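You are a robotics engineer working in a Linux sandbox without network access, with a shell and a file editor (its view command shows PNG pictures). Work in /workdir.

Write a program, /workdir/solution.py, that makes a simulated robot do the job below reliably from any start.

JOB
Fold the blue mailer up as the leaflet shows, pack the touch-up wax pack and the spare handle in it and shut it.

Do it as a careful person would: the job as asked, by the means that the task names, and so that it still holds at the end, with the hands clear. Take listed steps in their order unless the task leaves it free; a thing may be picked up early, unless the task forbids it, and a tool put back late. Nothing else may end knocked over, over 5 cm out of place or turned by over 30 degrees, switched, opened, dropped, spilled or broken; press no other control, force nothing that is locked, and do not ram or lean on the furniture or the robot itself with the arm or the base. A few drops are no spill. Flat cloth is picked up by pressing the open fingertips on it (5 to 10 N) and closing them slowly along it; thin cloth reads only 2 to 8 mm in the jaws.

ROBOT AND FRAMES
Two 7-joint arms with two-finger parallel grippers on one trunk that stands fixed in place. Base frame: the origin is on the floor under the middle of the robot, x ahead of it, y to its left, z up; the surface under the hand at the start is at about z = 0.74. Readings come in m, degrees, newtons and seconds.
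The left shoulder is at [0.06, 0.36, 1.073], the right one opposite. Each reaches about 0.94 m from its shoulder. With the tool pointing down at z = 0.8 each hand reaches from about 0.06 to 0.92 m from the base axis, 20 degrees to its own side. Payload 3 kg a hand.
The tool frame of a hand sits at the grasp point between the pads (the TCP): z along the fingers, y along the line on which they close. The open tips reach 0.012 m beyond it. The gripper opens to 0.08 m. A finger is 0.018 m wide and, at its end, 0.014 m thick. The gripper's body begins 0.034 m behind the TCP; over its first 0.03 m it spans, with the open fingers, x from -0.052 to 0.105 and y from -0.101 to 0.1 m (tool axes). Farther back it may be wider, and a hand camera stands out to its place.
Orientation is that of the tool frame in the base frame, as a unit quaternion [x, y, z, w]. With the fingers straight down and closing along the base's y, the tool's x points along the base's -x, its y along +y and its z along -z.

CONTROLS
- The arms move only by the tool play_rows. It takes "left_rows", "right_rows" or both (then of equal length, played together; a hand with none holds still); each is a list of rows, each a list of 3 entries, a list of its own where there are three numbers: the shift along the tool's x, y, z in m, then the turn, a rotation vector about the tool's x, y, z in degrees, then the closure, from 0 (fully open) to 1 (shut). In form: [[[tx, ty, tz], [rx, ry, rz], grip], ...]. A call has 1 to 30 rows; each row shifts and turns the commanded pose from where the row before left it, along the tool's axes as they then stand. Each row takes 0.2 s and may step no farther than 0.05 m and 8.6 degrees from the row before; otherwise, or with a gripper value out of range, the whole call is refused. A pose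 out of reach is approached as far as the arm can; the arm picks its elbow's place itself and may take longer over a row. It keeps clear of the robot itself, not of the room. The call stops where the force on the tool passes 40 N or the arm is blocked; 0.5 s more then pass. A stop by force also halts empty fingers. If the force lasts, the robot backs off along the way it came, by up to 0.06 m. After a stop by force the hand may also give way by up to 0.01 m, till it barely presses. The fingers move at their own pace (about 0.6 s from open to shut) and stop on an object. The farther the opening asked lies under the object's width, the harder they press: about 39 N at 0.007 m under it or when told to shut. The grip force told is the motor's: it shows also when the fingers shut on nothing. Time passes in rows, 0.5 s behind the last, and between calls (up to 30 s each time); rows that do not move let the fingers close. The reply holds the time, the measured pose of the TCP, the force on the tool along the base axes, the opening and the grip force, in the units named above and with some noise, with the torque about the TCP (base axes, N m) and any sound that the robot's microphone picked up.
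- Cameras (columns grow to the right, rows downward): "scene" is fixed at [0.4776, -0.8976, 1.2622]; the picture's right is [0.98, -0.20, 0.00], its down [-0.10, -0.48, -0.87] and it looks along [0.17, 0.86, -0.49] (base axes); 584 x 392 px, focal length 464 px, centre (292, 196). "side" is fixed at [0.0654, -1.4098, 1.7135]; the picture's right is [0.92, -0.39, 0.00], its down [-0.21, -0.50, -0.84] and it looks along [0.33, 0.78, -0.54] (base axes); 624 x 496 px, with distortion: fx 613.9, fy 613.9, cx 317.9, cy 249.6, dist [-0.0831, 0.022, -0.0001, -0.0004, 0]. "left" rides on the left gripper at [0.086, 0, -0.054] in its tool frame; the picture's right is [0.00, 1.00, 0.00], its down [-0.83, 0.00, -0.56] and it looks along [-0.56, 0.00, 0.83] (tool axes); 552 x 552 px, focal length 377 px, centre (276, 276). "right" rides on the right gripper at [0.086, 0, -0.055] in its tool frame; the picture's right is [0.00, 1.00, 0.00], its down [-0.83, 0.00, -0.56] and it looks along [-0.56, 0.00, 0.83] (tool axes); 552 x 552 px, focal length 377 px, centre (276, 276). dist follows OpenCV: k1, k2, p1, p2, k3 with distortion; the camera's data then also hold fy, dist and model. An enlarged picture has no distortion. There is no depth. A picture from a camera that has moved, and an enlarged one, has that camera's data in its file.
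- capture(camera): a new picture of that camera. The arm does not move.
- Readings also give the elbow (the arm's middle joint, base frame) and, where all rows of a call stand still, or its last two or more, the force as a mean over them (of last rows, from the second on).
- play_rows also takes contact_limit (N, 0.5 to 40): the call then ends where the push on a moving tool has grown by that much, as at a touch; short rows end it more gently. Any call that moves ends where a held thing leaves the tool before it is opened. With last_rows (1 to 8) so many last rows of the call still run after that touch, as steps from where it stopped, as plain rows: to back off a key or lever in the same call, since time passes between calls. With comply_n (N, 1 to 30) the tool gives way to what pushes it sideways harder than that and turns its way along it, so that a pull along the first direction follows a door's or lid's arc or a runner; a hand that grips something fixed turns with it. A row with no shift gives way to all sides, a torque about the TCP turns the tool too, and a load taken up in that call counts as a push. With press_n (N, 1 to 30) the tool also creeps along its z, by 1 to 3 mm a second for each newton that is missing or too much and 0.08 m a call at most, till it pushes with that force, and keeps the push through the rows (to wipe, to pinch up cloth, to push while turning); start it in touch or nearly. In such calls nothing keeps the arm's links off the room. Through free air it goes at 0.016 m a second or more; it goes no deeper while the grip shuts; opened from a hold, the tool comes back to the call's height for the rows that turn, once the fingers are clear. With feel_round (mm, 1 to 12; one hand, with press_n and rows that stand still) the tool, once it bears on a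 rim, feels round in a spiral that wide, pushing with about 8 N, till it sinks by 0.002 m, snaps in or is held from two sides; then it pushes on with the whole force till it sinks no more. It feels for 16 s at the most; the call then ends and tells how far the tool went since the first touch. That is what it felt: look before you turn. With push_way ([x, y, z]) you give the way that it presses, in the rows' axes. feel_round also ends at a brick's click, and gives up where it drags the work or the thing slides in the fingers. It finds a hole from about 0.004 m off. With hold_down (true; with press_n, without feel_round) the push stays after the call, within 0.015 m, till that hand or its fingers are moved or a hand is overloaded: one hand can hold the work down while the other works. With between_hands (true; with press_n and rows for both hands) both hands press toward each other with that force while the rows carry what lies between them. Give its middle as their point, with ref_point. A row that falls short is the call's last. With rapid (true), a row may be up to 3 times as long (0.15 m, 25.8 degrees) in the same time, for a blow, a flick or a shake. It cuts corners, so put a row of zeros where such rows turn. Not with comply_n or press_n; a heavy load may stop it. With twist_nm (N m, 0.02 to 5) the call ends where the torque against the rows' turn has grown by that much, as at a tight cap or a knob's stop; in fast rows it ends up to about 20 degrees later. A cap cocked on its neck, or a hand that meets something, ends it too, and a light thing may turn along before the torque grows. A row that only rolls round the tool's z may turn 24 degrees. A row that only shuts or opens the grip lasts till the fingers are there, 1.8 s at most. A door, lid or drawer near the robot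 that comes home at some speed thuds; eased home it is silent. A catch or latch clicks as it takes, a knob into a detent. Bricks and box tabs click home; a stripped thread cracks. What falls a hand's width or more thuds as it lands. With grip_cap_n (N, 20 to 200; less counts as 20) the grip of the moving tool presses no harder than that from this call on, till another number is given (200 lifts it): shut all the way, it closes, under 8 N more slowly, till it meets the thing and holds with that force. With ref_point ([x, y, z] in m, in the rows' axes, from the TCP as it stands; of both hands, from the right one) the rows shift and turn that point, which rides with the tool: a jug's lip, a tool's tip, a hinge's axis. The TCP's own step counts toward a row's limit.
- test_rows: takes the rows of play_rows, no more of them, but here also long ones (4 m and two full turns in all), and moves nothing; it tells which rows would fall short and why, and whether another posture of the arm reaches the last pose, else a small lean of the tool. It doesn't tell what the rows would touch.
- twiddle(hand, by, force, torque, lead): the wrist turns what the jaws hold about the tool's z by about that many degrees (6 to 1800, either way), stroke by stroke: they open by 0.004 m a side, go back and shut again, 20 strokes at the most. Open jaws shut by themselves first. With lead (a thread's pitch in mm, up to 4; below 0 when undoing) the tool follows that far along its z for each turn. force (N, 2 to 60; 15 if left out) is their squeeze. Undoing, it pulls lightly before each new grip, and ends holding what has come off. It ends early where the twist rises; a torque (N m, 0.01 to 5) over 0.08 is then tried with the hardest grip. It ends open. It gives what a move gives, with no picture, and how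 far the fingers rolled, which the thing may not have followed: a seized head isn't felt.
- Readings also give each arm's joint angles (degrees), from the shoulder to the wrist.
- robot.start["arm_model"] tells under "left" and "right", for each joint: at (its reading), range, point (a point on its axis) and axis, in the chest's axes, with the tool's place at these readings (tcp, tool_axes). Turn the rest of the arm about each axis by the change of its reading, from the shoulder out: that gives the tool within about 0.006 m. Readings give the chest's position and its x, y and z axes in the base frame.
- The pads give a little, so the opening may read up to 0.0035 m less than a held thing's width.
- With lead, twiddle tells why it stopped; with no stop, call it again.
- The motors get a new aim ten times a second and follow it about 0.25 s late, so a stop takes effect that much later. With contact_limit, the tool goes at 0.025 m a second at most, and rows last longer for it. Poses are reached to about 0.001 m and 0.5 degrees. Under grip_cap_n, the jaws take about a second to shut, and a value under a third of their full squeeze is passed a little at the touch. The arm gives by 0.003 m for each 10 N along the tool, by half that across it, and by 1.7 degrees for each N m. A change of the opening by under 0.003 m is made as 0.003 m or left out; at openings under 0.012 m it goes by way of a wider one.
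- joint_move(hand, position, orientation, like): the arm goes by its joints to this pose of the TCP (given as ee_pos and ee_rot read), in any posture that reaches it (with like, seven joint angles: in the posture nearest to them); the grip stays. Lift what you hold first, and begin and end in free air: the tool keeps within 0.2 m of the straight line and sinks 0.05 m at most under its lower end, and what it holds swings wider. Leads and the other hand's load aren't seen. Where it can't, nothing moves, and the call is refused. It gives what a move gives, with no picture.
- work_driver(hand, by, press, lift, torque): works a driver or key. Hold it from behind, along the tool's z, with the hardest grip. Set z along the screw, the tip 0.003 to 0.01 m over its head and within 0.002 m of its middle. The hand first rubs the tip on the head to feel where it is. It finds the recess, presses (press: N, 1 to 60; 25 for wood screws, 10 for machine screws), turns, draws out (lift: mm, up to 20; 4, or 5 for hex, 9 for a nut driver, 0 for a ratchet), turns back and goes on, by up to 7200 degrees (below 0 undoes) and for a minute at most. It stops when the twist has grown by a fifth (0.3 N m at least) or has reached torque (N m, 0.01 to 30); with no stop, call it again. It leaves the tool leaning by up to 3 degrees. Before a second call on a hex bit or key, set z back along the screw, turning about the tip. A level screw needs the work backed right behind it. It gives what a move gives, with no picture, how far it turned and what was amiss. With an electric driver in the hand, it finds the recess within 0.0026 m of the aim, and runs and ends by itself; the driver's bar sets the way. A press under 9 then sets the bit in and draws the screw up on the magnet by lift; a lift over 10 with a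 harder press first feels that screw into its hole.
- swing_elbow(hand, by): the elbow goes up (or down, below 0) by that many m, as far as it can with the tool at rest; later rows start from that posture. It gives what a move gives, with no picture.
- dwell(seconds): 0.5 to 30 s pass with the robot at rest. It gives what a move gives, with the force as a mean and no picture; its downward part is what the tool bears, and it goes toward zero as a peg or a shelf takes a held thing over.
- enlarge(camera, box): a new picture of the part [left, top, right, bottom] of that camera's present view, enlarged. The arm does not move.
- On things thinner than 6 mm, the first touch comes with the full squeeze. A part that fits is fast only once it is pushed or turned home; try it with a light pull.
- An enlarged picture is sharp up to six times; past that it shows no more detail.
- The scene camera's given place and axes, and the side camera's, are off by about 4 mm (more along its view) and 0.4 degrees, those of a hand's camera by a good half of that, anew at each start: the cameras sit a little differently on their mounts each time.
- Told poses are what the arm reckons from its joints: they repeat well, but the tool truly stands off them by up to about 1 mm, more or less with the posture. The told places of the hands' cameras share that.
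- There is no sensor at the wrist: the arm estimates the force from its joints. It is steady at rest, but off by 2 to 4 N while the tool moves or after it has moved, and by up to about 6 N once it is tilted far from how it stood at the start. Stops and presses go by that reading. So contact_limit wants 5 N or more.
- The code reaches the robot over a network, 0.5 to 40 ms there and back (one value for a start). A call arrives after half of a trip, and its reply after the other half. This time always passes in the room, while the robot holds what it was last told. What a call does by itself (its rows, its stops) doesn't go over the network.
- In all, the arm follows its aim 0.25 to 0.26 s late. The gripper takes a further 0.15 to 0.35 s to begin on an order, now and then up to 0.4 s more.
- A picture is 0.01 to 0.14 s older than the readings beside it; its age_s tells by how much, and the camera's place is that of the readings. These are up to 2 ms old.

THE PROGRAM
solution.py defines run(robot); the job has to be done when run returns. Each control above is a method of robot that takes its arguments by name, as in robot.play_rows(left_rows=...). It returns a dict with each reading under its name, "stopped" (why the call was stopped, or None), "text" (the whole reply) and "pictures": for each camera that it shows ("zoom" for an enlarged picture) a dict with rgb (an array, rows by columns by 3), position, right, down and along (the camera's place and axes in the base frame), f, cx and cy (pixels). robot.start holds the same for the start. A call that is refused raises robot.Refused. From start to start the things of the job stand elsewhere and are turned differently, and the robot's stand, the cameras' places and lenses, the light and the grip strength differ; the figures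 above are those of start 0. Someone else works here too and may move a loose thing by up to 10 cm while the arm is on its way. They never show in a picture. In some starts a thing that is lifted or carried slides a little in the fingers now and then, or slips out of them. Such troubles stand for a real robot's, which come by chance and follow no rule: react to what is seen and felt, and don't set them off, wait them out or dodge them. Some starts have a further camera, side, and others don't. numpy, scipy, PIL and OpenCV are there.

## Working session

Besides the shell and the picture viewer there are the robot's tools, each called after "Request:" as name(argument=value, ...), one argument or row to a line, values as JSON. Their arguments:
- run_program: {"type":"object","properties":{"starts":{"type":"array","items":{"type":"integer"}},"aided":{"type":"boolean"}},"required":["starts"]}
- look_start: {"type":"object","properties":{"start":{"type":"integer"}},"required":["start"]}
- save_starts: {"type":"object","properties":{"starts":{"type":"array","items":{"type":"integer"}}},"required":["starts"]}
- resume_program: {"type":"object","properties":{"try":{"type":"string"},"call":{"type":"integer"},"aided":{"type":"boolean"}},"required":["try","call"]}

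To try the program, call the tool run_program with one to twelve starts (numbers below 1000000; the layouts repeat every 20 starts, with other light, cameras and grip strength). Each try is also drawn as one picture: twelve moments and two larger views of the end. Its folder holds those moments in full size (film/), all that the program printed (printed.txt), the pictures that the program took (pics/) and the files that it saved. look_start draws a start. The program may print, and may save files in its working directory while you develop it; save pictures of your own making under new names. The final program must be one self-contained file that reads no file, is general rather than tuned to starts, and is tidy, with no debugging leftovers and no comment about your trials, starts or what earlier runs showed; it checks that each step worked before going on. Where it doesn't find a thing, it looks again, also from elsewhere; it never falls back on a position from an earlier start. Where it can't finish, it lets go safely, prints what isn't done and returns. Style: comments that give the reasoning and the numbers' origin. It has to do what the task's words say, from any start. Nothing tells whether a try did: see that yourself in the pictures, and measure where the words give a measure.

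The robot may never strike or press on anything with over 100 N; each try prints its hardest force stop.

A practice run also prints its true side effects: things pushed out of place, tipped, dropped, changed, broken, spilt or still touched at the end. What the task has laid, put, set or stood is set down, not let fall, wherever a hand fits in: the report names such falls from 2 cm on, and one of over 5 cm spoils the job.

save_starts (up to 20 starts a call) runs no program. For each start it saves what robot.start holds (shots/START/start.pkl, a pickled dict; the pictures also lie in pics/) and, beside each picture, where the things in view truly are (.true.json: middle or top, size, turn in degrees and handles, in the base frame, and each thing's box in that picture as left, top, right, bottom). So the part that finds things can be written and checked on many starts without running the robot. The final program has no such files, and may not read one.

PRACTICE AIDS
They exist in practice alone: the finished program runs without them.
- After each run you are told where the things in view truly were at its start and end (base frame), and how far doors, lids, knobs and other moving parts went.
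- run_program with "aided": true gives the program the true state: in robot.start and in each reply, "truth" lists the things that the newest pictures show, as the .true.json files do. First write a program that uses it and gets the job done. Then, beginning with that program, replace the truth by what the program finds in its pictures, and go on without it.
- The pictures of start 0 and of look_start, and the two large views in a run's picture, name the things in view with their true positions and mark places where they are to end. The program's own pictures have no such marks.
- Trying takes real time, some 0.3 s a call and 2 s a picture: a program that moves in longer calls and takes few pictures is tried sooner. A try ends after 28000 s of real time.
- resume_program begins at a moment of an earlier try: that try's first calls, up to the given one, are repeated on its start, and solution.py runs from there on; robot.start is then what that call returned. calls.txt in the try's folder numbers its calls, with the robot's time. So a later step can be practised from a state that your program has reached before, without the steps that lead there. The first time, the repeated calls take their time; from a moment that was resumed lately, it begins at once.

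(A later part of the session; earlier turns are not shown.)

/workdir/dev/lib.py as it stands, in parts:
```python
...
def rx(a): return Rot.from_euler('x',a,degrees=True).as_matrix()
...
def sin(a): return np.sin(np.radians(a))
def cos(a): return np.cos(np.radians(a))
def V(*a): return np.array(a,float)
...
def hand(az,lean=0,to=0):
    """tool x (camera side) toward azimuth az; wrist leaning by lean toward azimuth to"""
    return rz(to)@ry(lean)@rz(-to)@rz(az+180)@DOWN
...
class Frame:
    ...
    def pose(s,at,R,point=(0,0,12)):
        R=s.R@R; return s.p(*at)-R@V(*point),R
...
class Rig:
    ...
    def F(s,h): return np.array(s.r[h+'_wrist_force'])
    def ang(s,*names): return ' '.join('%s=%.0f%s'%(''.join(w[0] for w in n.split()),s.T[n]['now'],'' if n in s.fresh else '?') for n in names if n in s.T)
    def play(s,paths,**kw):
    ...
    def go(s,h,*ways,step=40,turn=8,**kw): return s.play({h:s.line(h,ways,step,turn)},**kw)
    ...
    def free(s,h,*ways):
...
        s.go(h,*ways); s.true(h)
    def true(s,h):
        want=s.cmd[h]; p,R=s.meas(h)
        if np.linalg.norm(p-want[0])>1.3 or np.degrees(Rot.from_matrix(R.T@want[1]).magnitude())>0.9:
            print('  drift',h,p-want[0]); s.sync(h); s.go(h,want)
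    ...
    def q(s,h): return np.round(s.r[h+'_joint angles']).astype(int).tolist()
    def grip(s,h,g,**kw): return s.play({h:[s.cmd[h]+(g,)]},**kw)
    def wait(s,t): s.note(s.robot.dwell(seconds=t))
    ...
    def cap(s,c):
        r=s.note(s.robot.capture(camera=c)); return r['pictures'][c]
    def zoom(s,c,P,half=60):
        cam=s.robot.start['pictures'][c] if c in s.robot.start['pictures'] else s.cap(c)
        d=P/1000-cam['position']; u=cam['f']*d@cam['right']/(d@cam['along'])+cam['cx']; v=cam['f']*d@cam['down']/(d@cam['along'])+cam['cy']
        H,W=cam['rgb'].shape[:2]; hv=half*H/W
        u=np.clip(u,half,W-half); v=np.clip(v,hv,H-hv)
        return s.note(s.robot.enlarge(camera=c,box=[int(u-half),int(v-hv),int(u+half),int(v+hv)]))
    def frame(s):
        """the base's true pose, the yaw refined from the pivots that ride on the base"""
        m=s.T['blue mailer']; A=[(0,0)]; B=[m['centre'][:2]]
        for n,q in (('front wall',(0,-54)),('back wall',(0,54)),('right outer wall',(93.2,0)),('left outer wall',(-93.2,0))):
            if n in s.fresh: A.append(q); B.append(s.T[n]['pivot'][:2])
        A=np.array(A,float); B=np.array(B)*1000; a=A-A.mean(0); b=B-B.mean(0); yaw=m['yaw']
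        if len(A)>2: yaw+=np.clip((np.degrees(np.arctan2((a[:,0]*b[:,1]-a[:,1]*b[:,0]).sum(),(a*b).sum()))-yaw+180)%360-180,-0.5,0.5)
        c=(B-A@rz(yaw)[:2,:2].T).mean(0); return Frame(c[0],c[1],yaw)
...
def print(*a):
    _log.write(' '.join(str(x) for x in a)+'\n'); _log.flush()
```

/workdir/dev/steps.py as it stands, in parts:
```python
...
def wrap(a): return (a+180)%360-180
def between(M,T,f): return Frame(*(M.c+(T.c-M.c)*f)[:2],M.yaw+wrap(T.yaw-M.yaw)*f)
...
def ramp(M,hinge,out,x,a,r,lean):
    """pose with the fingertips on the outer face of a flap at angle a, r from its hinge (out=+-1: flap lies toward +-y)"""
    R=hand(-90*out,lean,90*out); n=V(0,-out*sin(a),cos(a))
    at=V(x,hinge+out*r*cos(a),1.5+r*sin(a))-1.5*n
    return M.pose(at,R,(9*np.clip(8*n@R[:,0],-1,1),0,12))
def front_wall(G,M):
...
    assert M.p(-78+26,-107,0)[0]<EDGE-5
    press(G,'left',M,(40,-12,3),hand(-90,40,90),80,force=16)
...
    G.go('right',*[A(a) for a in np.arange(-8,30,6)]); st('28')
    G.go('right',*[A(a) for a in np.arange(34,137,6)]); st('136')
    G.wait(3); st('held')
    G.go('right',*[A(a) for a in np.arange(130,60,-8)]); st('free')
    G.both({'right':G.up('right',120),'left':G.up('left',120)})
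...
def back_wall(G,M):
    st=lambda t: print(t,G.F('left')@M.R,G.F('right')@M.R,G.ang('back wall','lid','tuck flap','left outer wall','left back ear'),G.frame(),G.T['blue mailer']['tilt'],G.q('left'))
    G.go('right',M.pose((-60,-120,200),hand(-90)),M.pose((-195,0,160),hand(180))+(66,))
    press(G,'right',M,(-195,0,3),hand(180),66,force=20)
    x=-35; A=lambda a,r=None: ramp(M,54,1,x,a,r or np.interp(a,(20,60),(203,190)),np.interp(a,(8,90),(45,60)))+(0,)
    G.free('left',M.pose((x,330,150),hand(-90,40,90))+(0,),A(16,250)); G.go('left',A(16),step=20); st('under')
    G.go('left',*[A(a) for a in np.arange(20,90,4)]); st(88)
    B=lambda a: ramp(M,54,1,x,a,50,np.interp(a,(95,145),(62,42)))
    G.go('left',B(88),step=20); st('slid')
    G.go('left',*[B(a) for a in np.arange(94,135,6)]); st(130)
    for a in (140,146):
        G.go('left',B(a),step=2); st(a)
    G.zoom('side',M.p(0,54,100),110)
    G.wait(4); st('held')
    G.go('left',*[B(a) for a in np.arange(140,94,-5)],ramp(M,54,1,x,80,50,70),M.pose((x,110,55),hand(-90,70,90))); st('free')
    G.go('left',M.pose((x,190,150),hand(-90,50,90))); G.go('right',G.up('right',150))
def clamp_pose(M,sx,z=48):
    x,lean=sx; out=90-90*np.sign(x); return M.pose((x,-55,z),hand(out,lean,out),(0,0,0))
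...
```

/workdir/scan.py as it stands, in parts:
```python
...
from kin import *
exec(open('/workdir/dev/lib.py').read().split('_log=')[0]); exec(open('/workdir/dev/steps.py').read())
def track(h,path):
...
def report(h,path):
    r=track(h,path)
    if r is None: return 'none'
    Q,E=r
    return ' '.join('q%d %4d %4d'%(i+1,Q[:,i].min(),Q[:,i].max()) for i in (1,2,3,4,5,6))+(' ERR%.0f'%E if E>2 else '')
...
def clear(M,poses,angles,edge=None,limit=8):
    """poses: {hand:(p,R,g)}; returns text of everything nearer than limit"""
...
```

```bash
cd /workdir
python3 - <<'EOF'
s=open('dev/steps.py').read()
s=s.replace("B=lambda a: ramp(M,54,1,x,a,50,np.interp(a,(95,145),(62,42)))","B=lambda a: ramp(M,54,1,x,a,np.interp(a,(100,150),(56,45)),np.interp(a,(95,150),(62,42)))")
s=s.replace("for a in (140,146):\n        G.go('left',B(a),step=2); st(a)\n    G.zoom('side',M.p(0,54,100),110)","for a in (140,146,151,156):\n        G.go('left',B(a),step=2); st(a)")
s=s.replace("B(a) for a in np.arange(140,94,-5)","B(a) for a in np.arange(150,94,-5)")
i=s.index('def clamp_pose')
s=s[:i]+'''def wall_frame(sy,a):
    """axes and origin of the front (sy=-1) or back wall at angle a, in the mailer's frame; upright they are the mailer's own"""
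    return rx(sy*(a-90)),V(0,sy*54,1.5)
def clamp_pose(M,k,z=47):
    x,lean,a=k; out=90-90*np.sign(x); W,o=wall_frame(-1,a)
    return M.pose(o+W@V(x,0,z),W@hand(out,lean,out),(0,0,0))
def state(G): return G.frame(),G.T['blue mailer']['tilt'],G.ang('front wall','back wall','lid')
def clamp(G,h,M,x,lean,to=None):
    k=(x,lean,G.T['front wall']['now'])
    G.free(h,clamp_pose(M,k,150)+(40,),clamp_pose(M,k,85)); G.go(h,clamp_pose(M,k),step=8); G.grip(h,0)
    if to: k=(x,lean,to); G.go(h,clamp_pose(M,k),turn=4)
    print('clamp',G.r[h+'_width'],G.F(h),*state(G)); return k
def carry(G,h,M,T,k):
    n=int(np.ceil(max(abs(wrap(T.yaw-M.yaw))/5,np.linalg.norm(T.c-M.c)/15)))
    G.play({h:[clamp_pose(between(M,T,j/n),k)+(0,) for j in range(1,n+1)]})
    print('carried',T,*state(G),G.F(h),G.q(h))
def unclamp(G,h,M,k):
    G.grip(h,40); G.go(h,clamp_pose(M,k,150)); print('let go',*state(G))
def touch(at,n,R,g=0,hw=14):
    """TCP that puts the fingertips' leading corner on the point at of a face whose outward normal is n"""
    m=np.clip(-6*n@R,-1,1)
    return at+1.5*n-R@V(9*m[0],(hw+g/2)*m[1],12)
def ear_pose(M,sx,sy,a,e,r,z,R,hw=14):
    d=V(sx*cos(e),-sy*sin(e),0); n=V(sx*sin(e),sy*cos(e),0); W,o=wall_frame(sy,a)
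    return M.pose(o+W@touch(V(sx*90,0,z)+r*d,n,R,0,hw),W@R,(0,0,0))+(0,)
NAME={1:'right',-1:'left'}
def front_ear(M,sx,a,e,z=41): return ear_pose(M,sx,-1,a,e,np.interp(e,(0,90),(22,27)),z,hand(-90,6,90-90*sx),16)
def back_ear(M,sx,a,e):
    out=90-90*sx; I=lambda es,vs: np.interp(e,es,vs)
    return ear_pose(M,sx,1,a+I((-10,20,70,110),(0,5,5,0)),e,I((50,110),(39,26)),I((60,110),(43,33)),rx(I((0,70),(14,0)))@hand(out+180,I((60,110),(70,60)),out))
def ears(G,M,sx):
    h=NAME[sx]; out=90-90*sx; fa=G.T['front wall']['now']; ba=G.T['back wall']['now']
    st=lambda t: print(t,G.F(h)@M.R,G.ang(h+' front ear',h+' back ear',h+' lid wing'),*state(G),G.q(h))
    E=lambda e,z=41: front_ear(M,sx,fa,e,z)
    G.free(h,E(-20,160),E(-20,80)); G.go(h,E(-20),step=10)
    G.go(h,*[E(e) for e in range(-10,151,10)],E(156)); st('f156'); G.wait(3)
    G.go(h,*[E(e) for e in range(140,59,-20)],E(60,110)); st('f free')
    R=hand(out+180,70,out); E=lambda e: back_ear(M,sx,ba,e)
    G.go(h,M.pose((sx*190,0,120),hand(-90,20,out)),M.pose((sx*190,30,90),R),M.pose((sx*190,95,50),R)); G.true(h); G.go(h,E(-16),step=15); st('b0')
    G.go(h,*[E(e) for e in range(-10,61,10)]); st('b60')
    G.go(h,*[E(e) for e in range(70,151,10)],E(156)); st('b156'); G.wait(3)
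    G.go(h,*[E(e) for e in range(140,59,-20)],M.pose((sx*170,30,70),R)); st('b free'); G.cap(h)
    G.go(h,M.pose((sx*230,0,160),hand(out+180,30,out)))
'''
open('dev/steps.py','w').write(s)
from scan import *
import re
M=Frame(640,0,-90); sx=-1; path=[]
for e in (-16,0,20,45,60,75,90,120,145,156):
    p=back_ear(M,sx,80,e); path.append(p)
    print(e,clear(M,{'left':p},{'front':89,'back':80+np.interp(e,(-10,20,70,110),(0,8,8,0)),'lid':4,('front ear',sx):83,('back ear',sx):max(e,0)},490,limit=10))
print(report('left',path))
EOF
grep -n "" runs/027_start19/calls.txt | sed -n 46,70p | cut -d: -f2 | tr '\n' ';'
```

```text
-16 l.f+/back ear- 8; l.box/TABLE 6
0 l.f+/back ear- -0; l.box/TABLE 6
20 l.f+/back ear- 2; l.box/inner- 4; l.box/TABLE 7
45 l.f+/back ear- 2; l.box/inner- 5; l.box/TABLE 8
60 l.f+/back ear- 1; l.f-/back ear- 8; l.box/inner- 5; l.box/TABLE 7; l.cam/wing- 3
75 l.f+/back ear- 0; l.f-/back 9; l.f-/back ear- 4; l.box/inner- 5; l.box/TABLE 7; l.cam/wing- -0
90 l.f+/back ear- -0; l.f-/back ear- -0; l.box/top- 10; l.box/inner- 7; l.box/TABLE 10; l.cam/wing- 6
120 l.f+/front ear- 9; l.f+/back ear- 7; l.f-/back ear- 0
145 l.f-/back 6; l.f-/back ear- -0; l.body/wing- 5; l.box/outer- 9; l.cam/lid 9; l.cam/wing- 9
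156 l.f-/back 1; l.f-/back ear- 0; l.body/wing- 3; l.box/outer- 8; l.cam/lid 5; l.cam/tuck 10; l.cam/wing- 5
q2   49   57 q3    1    3 q4   85   96 q5   76   81 q6   61   68 q7   30   51
46 83.8 s play_rows;47 87.0 s play_rows;48 88.1 s play_rows;49 89.3 s play_rows;50 89.4 s capture;51 94.7 s play_rows;52 96.3 s play_rows;53 97.0 s play_rows;54 97.9 s play_rows;55 98.9 s play_rows;56 99.6 s play_rows;57 100.3 s play_rows;58 101.1 s play_rows;59 103.8 s play_rows;60 104.9 s play_rows;61 109.0 s play_rows;62 111.2 s play_rows;63 113.1 s play_rows;64 115.1 s play_rows;65 116.4 s play_rows;66 116.4 s capture;67 116.5 s enlarge;68 121.0 s dwell;69 124.2 s play_rows;70 126.2 s play_rows;
```

```bash
cd /workdir && cat build.sh show.sh && cat dev/lib.py
```

```text
#!/bin/bash
cd /workdir; cat dev/lib.py dev/model.py dev/steps.py dev/run.py > solution.py; python3 -m py_compile solution.py
#!/bin/bash
# show.sh [cols] [width] : log of the last run and a sheet of its own pictures in view/a.png
d=$(ls -d runs/* | tail -1); cat $d/log.txt 2>/dev/null | cut -c1-200 | tail -${3:-70}
python3 -c "
from tools import *
fs=[f for f in sorted(glob.glob('$d/pics/*.png')) if '/000_' not in f]
if fs: sheet(fs,'view/a.png',${1:-3},w=${2:-480})"
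import numpy as np, pickle
from scipy.spatial.transform import Rotation as Rot
np.set_printoptions(precision=1,suppress=True,linewidth=200)
def rx(a): return Rot.from_euler('x',a,degrees=True).as_matrix()
def ry(a): return Rot.from_euler('y',a,degrees=True).as_matrix()
def rz(a): return Rot.from_euler('z',a,degrees=True).as_matrix()
def sin(a): return np.sin(np.radians(a))
def cos(a): return np.cos(np.radians(a))
def V(*a): return np.array(a,float)
DOWN=np.diag([-1.,1,-1]); SIDE={'left':1,'right':-1}; OTHER={'left':'right','right':'left'}
def hand(az,lean=0,to=0):
    """tool x (camera side) toward azimuth az; wrist leaning by lean toward azimuth to"""
    return rz(to)@ry(lean)@rz(-to)@rz(az+180)@DOWN
def split(h,R):
    w=-R[:,2]; lean=np.degrees(np.arccos(np.clip(w[2],-1,1))); to=np.degrees(np.arctan2(w[1],w[0]))
    x=rz(to)@ry(-lean)@rz(-to)@R[:,0]; az=SIDE[h]*np.degrees(np.arctan2(x[1],x[0]))
    return V(SIDE[h]*((az+75)%360-75),lean*cos(to),lean*sin(to))
def join(o): return hand(o[0],np.hypot(o[1],o[2]),np.degrees(np.arctan2(o[2],o[1])))
def Q7(h,a): return a-184
def rest(h,az=None): return V(620,SIDE[h]*390,1000),hand(SIDE[h]*150 if az is None else az)
class Frame:
    def __init__(s,x,y,yaw): s.c=V(x,y,740); s.R=rz(yaw); s.yaw=yaw
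    def p(s,*a): return s.c+s.R@V(*a)
    def inv(s,p): return (p-s.c)@s.R
    def pose(s,at,R,point=(0,0,12)):
        R=s.R@R; return s.p(*at)-R@V(*point),R
    def __repr__(s): return '(%.1f %.1f %.1f)'%(s.c[0],s.c[1],s.yaw)
class Rig:
    def __init__(s,robot):
        s.robot=robot; s.r=robot.start; s.cmd={}; s.g={}; s.T={}; s.shots=[]
        for h in SIDE: s.sync(h); s.g[h]=float(np.clip(s.r[h+'_width']*1000,0,80)) if s.r[h+'_gripper_force']<5 else 0
        s.note(s.r)
    def note(s,r):
        if 'left_ee_pos' in r: s.r=r
        s.fresh=set()
        for t in r.get('truth',[]): n=t['name'].replace('blue mailer ',''); s.T[n]=t; s.fresh.add(n)
        return r
    def meas(s,h): return np.array(s.r[h+'_ee_pos'])*1000,Rot.from_quat(s.r[h+'_ee_rot']).as_matrix()
    def sync(s,h): s.cmd[h]=s.meas(h)
    def F(s,h): return np.array(s.r[h+'_wrist_force'])
    def ang(s,*names): return ' '.join('%s=%.0f%s'%(''.join(w[0] for w in n.split()),s.T[n]['now'],'' if n in s.fresh else '?') for n in names if n in s.T)
    def play(s,paths,**kw):
        n=max(len(p) for p in paths.values())
        for i in range(0,n,30):
            args={}
            for h,path in paths.items():
                path=list(path)+[path[-1]]*(n-len(path)); rows=[]; p0,R0=s.cmd[h]
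                for p,R,g in path[i:i+30]:
                    rows.append([(R0.T@(p-p0)/1000).tolist(),np.degrees(Rot.from_matrix(R0.T@R).as_rotvec()).tolist(),float(1-g/80)]); p0,R0=p,R
                args[h+'_rows']=rows; s.cmd[h]=(p0,R0); s.g[h]=g
            s.note(s.robot.play_rows(**args,**kw))
            if s.r['stopped']:
                print('  STOP',s.r['stopped'][:150])
                if 'contact_limit' not in kw: s.cap('side'); raise SystemExit
                for h in paths: s.sync(h)
                return False
            for h in paths:
                e=np.linalg.norm(s.meas(h)[0]-s.cmd[h][0]); a=np.degrees(Rot.from_matrix(s.meas(h)[1].T@s.cmd[h][1]).magnitude())
                if 'out of reach' in s.r['text']: print('  REACH',[l[:160] for l in s.r['text'].split('\n') if 'out of reach' in l])
                if e>12 or a>5:
                    print('  SHORT',h,round(e),round(a),s.r[h+'_joint angles']); s.cap('side'); raise SystemExit
        return True
    def line(s,h,ways,step=40,turn=8,n=None):
        p0,R0=s.cmd[h]; g=s.g[h]; out=[]
        for w in ways:
            p,R=w[0],w[1]; g=w[2] if len(w)>2 else g
            o0,o1=split(h,R0),split(h,R); d=o1-o0
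            k=n or max(1,int(np.ceil(max(np.linalg.norm(p-p0)/step,(abs(d[0])+np.hypot(d[1],d[2]))/turn)-1e-6)))
            out+=[(p0+(p-p0)*j/k,join(o0+d*j/k),g) for j in range(1,k+1)]
            p0,R0=p,R
        return out
    def go(s,h,*ways,step=40,turn=8,**kw): return s.play({h:s.line(h,ways,step,turn)},**kw)
    def both(s,ways,step=40,turn=8,**kw):
        n=max(len(s.line(h,[w],step,turn)) for h,w in ways.items())
        return s.play({h:s.line(h,[w],n=n) for h,w in ways.items()},**kw)
    def free(s,h,*ways):
        """a move that ends in free air: there the reading is the robot's own aim, so a drift can be taken out"""
        s.go(h,*ways); s.true(h)
    def true(s,h):
        want=s.cmd[h]; p,R=s.meas(h)
        if np.linalg.norm(p-want[0])>1.3 or np.degrees(Rot.from_matrix(R.T@want[1]).magnitude())>0.9:
            print('  drift',h,p-want[0]); s.sync(h); s.go(h,want)
    def home(s,h,az=None):
        """from a pose in free air: up, out to the side, and back into the plain elbow-up posture"""
        p,R=rest(h,az); s.go(h,(p,hand(split(h,s.cmd[h][1])[0])))
        a=split(h,R)[0]*SIDE[h]
        if abs(s.q(h)[2])<10: return s.free(h,(p,R))
        print('  reset',h,s.q(h))
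        s.note(s.robot.joint_move(hand=h,position=(p/1000).tolist(),orientation=Rot.from_matrix(R).as_quat().tolist(),like=[-3,8,0,122,0,50,Q7(h,a)]))
        s.sync(h); print('   ->',s.q(h),s.meas(h)[0]-p)
    def q(s,h): return np.round(s.r[h+'_joint angles']).astype(int).tolist()
    def grip(s,h,g,**kw): return s.play({h:[s.cmd[h]+(g,)]},**kw)
    def wait(s,t): s.note(s.robot.dwell(seconds=t))
    def up(s,h,z): p,R=s.cmd[h]; return V(p[0],p[1],max(p[2],740+z)),R
    def cap(s,c):
        r=s.note(s.robot.capture(camera=c)); return r['pictures'][c]
    def zoom(s,c,P,half=60):
        cam=s.robot.start['pictures'][c] if c in s.robot.start['pictures'] else s.cap(c)
        d=P/1000-cam['position']; u=cam['f']*d@cam['right']/(d@cam['along'])+cam['cx']; v=cam['f']*d@cam['down']/(d@cam['along'])+cam['cy']
        H,W=cam['rgb'].shape[:2]; hv=half*H/W
        u=np.clip(u,half,W-half); v=np.clip(v,hv,H-hv)
        return s.note(s.robot.enlarge(camera=c,box=[int(u-half),int(v-hv),int(u+half),int(v+hv)]))
    def frame(s):
        """the base's true pose, the yaw refined from the pivots that ride on the base"""
        m=s.T['blue mailer']; A=[(0,0)]; B=[m['centre'][:2]]
        for n,q in (('front wall',(0,-54)),('back wall',(0,54)),('right outer wall',(93.2,0)),('left outer wall',(-93.2,0))):
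            if n in s.fresh: A.append(q); B.append(s.T[n]['pivot'][:2])
        A=np.array(A,float); B=np.array(B)*1000; a=A-A.mean(0); b=B-B.mean(0); yaw=m['yaw']
        if len(A)>2: yaw+=np.clip((np.degrees(np.arctan2((a[:,0]*b[:,1]-a[:,1]*b[:,0]).sum(),(a*b).sum()))-yaw+180)%360-180,-0.5,0.5)
        c=(B-A@rz(yaw)[:2,:2].T).mean(0); return Frame(c[0],c[1],yaw)
_log=open('log.txt','w')
def print(*a):
    _log.write(' '.join(str(x) for x in a)+'\n'); _log.flush()
```

```bash
cd /workdir && cat dev/model.py dev/steps.py dev/run.py
```

```text
def _mirror(half): return half+[(-x,y) for x,y in half[::-1]]
def _arc(cx,cy,r,a0,a1,n=5): return [(cx+r*cos(a),cy+r*sin(a)) for a in np.linspace(a0,a1,n)]
PANELS={'base':(None,None,None,_mirror([(93.2,-54),(93.2,54)])),
 'front':('base',(0,-54),(-1,0),_mirror(_arc(0,-114.5,10.5,90,0,4)+[(90,-114.5),(90,-54)])),
 'back':('base',(0,54),(1,0),_mirror([(90,54),(90,115)])),
 'lid':('back',(0,115),(1,0),_mirror([(82,115),(82,219.5)])),
 'tuck':('lid',(0,219.5),(1,0),_mirror([(77.3,219.5)]+_arc(55.3,251.8,22,0,90)))}
for s in (1,-1):
    for name,parent,x,outline in (
        ('front ear','front',90,[(90,-112),(115,-111),(139.4,-97),(139.4,-61),(135,-57),(90,-57)]),
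        ('back ear','back',90,[(90,57),(135,57),(139.4,61),(139.4,97),(115,111),(90,112)]),
        ('wing','lid',82,[(82+e,117.5+0.016*e*e) for e in (0,13,26,39,51.6)]+[(133.6,194),(82,212)]),
        ('outer','base',93.2,[(93.2,-55.3),(154.4,-55.3),(154.4,55.3),(93.2,55.3)]),
        ('top',('outer',s),154.4,[(154.4,-50.5),(161.1,-50.5),(161.1,50.5),(154.4,50.5)]),
        ('inner',('top',s),161.1,[(161.1,-50.5),(219.3,-48),(219.3,48),(161.1,50.5)])):
        PANELS[name,s]=(parent,(s*x,0),(0,-s),[(s*u,v) for u,v in outline[::s]])
def placed(angles):
    """for each panel (R,t): flat-blank point (x,y,0 at mid-plane) -> mailer frame"""
    out={'base':(np.eye(3),V(0,0,1.5))}
    for name,(parent,at,axis,_) in PANELS.items():
        if parent:
            R,t=out[parent]; Q=Rot.from_rotvec(np.radians(angles.get(name,0))*V(*axis,0)).as_matrix(); c=V(*at,0)
            out[name]=(R@Q,t+R@(c-Q@c))
    return out
EDGE=490
def wrap(a): return (a+180)%360-180
def between(M,T,f): return Frame(*(M.c+(T.c-M.c)*f)[:2],M.yaw+wrap(T.yaw-M.yaw)*f)
def reach(h,p): return np.hypot(p[0]-60,p[1]-360*SIDE[h])
CORNERS=[((-s*139.4,-55.3),back) for s in (1,-1) for back in ((s*139.4,55.3),(s*77.3,219.5))]
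def spot(corner,az,c):
    hx,hy=(9,14) if az%180==0 else (14,9)
    return corner[0]+np.sign(corner[0])*(hx+c),corner[1]+np.sign(corner[1])*(hy+c)
def cage_plan(M,T):
    for f in (1,.75,.5,.35,.2):
        best=None
        for pair in CORNERS:
            for l,r in (pair,pair[::-1]):
                worst=0
                for k in (0,.5,1):
                    F=between(M,T,f*k); pl,pr=F.p(*l,0),F.p(*r,0); d=pl-pr
                    worst=max(worst,abs(np.degrees(np.arctan2(d[0],d[1])))/52,(reach('left',pl)-600)/160,(reach('right',pr)-600)/160)
                if worst<1 and (best is None or worst<best[0]): best=(worst,{'left':l,'right':r},between(M,T,f))
        if best: return best[1:]
def cage(G,M,T):
    """slide the flat blank from M toward T between two fingertips in opposite inside corners"""
    corner,T=cage_plan(M,T); mid=between(M,T,.5).yaw
    az={h:min((0,90,180,270),key=lambda a:abs(wrap(mid+a-SIDE[h]*120))) for h in SIDE}
    def at(F,c,z): return {h:F.pose(spot(corner[h],az[h],c)+(z,),hand(az[h]))+(0,) for h in SIDE}
    G.both(at(M,8,120)); G.both(at(M,8,25)); [G.true(h) for h in SIDE]; G.both(at(M,8,0.8),step=8); G.both(at(M,0.8,0.8),step=3)
    n=int(np.ceil(max(abs(wrap(T.yaw-M.yaw))/3,np.linalg.norm(T.c-M.c)/10)))
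    G.play({h:[at(between(M,T,k/n),0.8,0.8)[h] for k in range(1,n+1)] for h in SIDE})
    print('caged',T,G.frame(),G.F('left'),G.F('right'))
    G.both(at(T,6,0.8),step=3); G.both(at(T,6,100))
def press(G,h,M,at,R,g,force=14,high=100):
    drop=9*np.sqrt(1-min(1,R[2,2]**2))
    P=lambda z: M.pose((at[0],at[1],at[2]+drop+z),R)+(g,)
    G.free(h,P(high),P(12)); G.go(h,P(2),step=5); f0=G.F(h)[2]
    for d in np.arange(4,10.1,1.5):
        G.go(h,P(-d),step=3)
        if G.F(h)[2]-f0>force-2: break
    print('press',d,G.F(h),f0,G.q(h))
def ramp(M,hinge,out,x,a,r,lean):
    """pose with the fingertips on the outer face of a flap at angle a, r from its hinge (out=+-1: flap lies toward +-y)"""
    R=hand(-90*out,lean,90*out); n=V(0,-out*sin(a),cos(a))
    at=V(x,hinge+out*r*cos(a),1.5+r*sin(a))-1.5*n
    return M.pose(at,R,(9*np.clip(8*n@R[:,0],-1,1),0,12))
def front_wall(G,M):
    st=lambda t: print(t,G.F('right')@M.R,G.F('left')@M.R,G.ang('front wall','left front ear'),G.frame(),G.T['blue mailer']['tilt'],G.q('right'))
    assert M.p(-78+26,-107,0)[0]<EDGE-5
    press(G,'left',M,(40,-12,3),hand(-90,40,90),80,force=16)
    R=hand(90,38,-90); P=lambda y,z: M.pose((-78,y,z),R,(9,0,12))+(0,)
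    G.free('right',P(-135,100),P(-135,10)); G.go('right',P(-135,-9),P(-108,-9),step=8); st('under')
    A=lambda a: ramp(M,-54,-1,np.interp(a,(25,70),(-78,-25)),a,np.interp(a,(0,60),(53,48)),np.interp(a,(0,25,110),(38,50,58)))
    G.go('right',*[A(a) for a in np.arange(-8,30,6)]); st('28')
    G.go('right',*[A(a) for a in np.arange(34,137,6)]); st('136')
    G.wait(3); st('held')
    G.go('right',*[A(a) for a in np.arange(130,60,-8)]); st('free')
    G.both({'right':G.up('right',120),'left':G.up('left',120)})
def back_lift(G,M):
    st=lambda t: print(t,G.F('left')@M.R,G.F('right')@M.R,G.ang('back wall','lid','tuck flap'),G.frame(),G.T['blue mailer']['tilt'],G.q('left'))
    assert M.p(-58+26,263,0)[0]<EDGE-5
    G.home('left',270)
    press(G,'right',M,(35,-12,3),hand(-90,8,-90),80,force=17)
    R=hand(-90,38,90); P=lambda y,z: M.pose((-58,y,z),R,(9,0,12))+(0,)
    G.free('left',P(295,100),P(295,10)); G.go('left',P(295,-9),P(266,-9),step=8)
    A=lambda a,r=None: ramp(M,54,1,-58,a,r or np.interp(a,(0,60),(210,190)),np.interp(a,(0,8,90),(38,45,60)))
    G.go('left',*[A(a) for a in np.r_[0:12:2,12:65:4]]); st(64)
    G.go('left',*[A(a) for a in np.arange(56,15,-8)],A(16,250)); st('free')
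    G.both({'right':G.up('right',130),'left':G.up('left',200)})
def back_wall(G,M):
    st=lambda t: print(t,G.F('left')@M.R,G.F('right')@M.R,G.ang('back wall','lid','tuck flap','left outer wall','left back ear'),G.frame(),G.T['blue mailer']['tilt'],G.q('left'))
    G.go('right',M.pose((-60,-120,200),hand(-90)),M.pose((-195,0,160),hand(180))+(66,))
    press(G,'right',M,(-195,0,3),hand(180),66,force=20)
    x=-35; A=lambda a,r=None: ramp(M,54,1,x,a,r or np.interp(a,(20,60),(203,190)),np.interp(a,(8,90),(45,60)))+(0,)
    G.free('left',M.pose((x,330,150),hand(-90,40,90))+(0,),A(16,250)); G.go('left',A(16),step=20); st('under')
    G.go('left',*[A(a) for a in np.arange(20,90,4)]); st(88)
    B=lambda a: ramp(M,54,1,x,a,np.interp(a,(100,150),(56,45)),np.interp(a,(95,150),(62,42)))
    G.go('left',B(88),step=20); st('slid')
    G.go('left',*[B(a) for a in np.arange(94,135,6)]); st(130)
    for a in (140,146,151,156):
        G.go('left',B(a),step=2); st(a)
    G.wait(4); st('held')
    G.go('left',*[B(a) for a in np.arange(150,94,-5)],ramp(M,54,1,x,80,50,70),M.pose((x,110,55),hand(-90,70,90))); st('free')
    G.go('left',M.pose((x,190,150),hand(-90,50,90))); G.go('right',G.up('right',150))
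def wall_frame(sy,a):
    """axes and origin of the front (sy=-1) or back wall at angle a, in the mailer's frame; upright they are the mailer's own"""
    return rx(sy*(a-90)),V(0,sy*54,1.5)
def clamp_pose(M,k,z=47):
    x,lean,a=k; out=90-90*np.sign(x); W,o=wall_frame(-1,a)
    return M.pose(o+W@V(x,0,z),W@hand(out,lean,out),(0,0,0))
def state(G): return G.frame(),G.T['blue mailer']['tilt'],G.ang('front wall','back wall','lid')
def clamp(G,h,M,x,lean,to=None):
    k=(x,lean,G.T['front wall']['now'])
    G.free(h,clamp_pose(M,k,150)+(40,),clamp_pose(M,k,85)); G.go(h,clamp_pose(M,k),step=8); G.grip(h,0)
    if to: k=(x,lean,to); G.go(h,clamp_pose(M,k),turn=4)
    print('clamp',G.r[h+'_width'],G.F(h),*state(G)); return k
def carry(G,h,M,T,k):
    n=int(np.ceil(max(abs(wrap(T.yaw-M.yaw))/5,np.linalg.norm(T.c-M.c)/15)))
    G.play({h:[clamp_pose(between(M,T,j/n),k)+(0,) for j in range(1,n+1)]})
    print('carried',T,*state(G),G.F(h),G.q(h))
def unclamp(G,h,M,k):
    G.grip(h,40); G.go(h,clamp_pose(M,k,150)); print('let go',*state(G))
def touch(at,n,R,g=0,hw=14):
    """TCP that puts the fingertips' leading corner on the point at of a face whose outward normal is n"""
    m=np.clip(-6*n@R,-1,1)
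    return at+1.5*n-R@V(9*m[0],(hw+g/2)*m[1],12)
def ear_pose(M,sx,sy,a,e,r,z,R,hw=14):
    d=V(sx*cos(e),-sy*sin(e),0); n=V(sx*sin(e),sy*cos(e),0); W,o=wall_frame(sy,a)
    return M.pose(o+W@touch(V(sx*90,0,z)+r*d,n,R,0,hw),W@R,(0,0,0))+(0,)
NAME={1:'right',-1:'left'}
def front_ear(M,sx,a,e,z=41): return ear_pose(M,sx,-1,a,e,np.interp(e,(0,90),(22,27)),z,hand(-90,6,90-90*sx),16)
def back_ear(M,sx,a,e):
    out=90-90*sx; I=lambda es,vs: np.interp(e,es,vs)
    return ear_pose(M,sx,1,a+I((-10,20,70,110),(0,5,5,0)),e,I((50,110),(39,26)),I((60,110),(43,33)),rx(I((0,70),(14,0)))@hand(out+180,I((60,110),(70,60)),out))
def ears(G,M,sx):
    h=NAME[sx]; out=90-90*sx; fa=G.T['front wall']['now']; ba=G.T['back wall']['now']
    st=lambda t: print(t,G.F(h)@M.R,G.ang(h+' front ear',h+' back ear',h+' lid wing'),*state(G),G.q(h))
    E=lambda e,z=41: front_ear(M,sx,fa,e,z)
    G.free(h,E(-20,160),E(-20,80)); G.go(h,E(-20),step=10)
    G.go(h,*[E(e) for e in range(-10,151,10)],E(156)); st('f156'); G.wait(3)
    G.go(h,*[E(e) for e in range(140,59,-20)],E(60,110)); st('f free')
    R=hand(out+180,70,out); E=lambda e: back_ear(M,sx,ba,e)
    G.go(h,M.pose((sx*190,0,120),hand(-90,20,out)),M.pose((sx*190,30,90),R),M.pose((sx*190,95,50),R)); G.true(h); G.go(h,E(-16),step=15); st('b0')
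    G.go(h,*[E(e) for e in range(-10,61,10)]); st('b60')
    G.go(h,*[E(e) for e in range(70,151,10)],E(156)); st('b156'); G.wait(3)
    G.go(h,*[E(e) for e in range(140,59,-20)],M.pose((sx*170,30,70),R)); st('b free'); G.cap(h)
    G.go(h,M.pose((sx*230,0,160),hand(out+180,30,out)))
def run(robot):
    G=Rig(robot); G.cap('side'); M=G.frame()
    back_lift(G,M); G.cap('side'); M=G.frame(); G.home('left',270)
    B=Frame(EDGE+215,-100,10); k=(35,0)
    clamp(G,'right',M,k); carry(G,'right',M,B,k); unclamp(G,'right'); G.cap('side'); M=G.frame()
    back_wall(G,M); G.home('left',180); G.cap('side'); M=G.frame()
    G.go('right',M.pose((-120,-170,180),hand(-90)),M.pose((35,-120,180),hand(0)))
    E=Frame(640,0,-90)
    clamp(G,'right',M,k); carry(G,'right',M,E,k); unclamp(G,'right'); G.cap('side'); M=G.frame()
    clamp(G,'right',M,(62,25)); ears(G,M,-1); G.cap('side')
```

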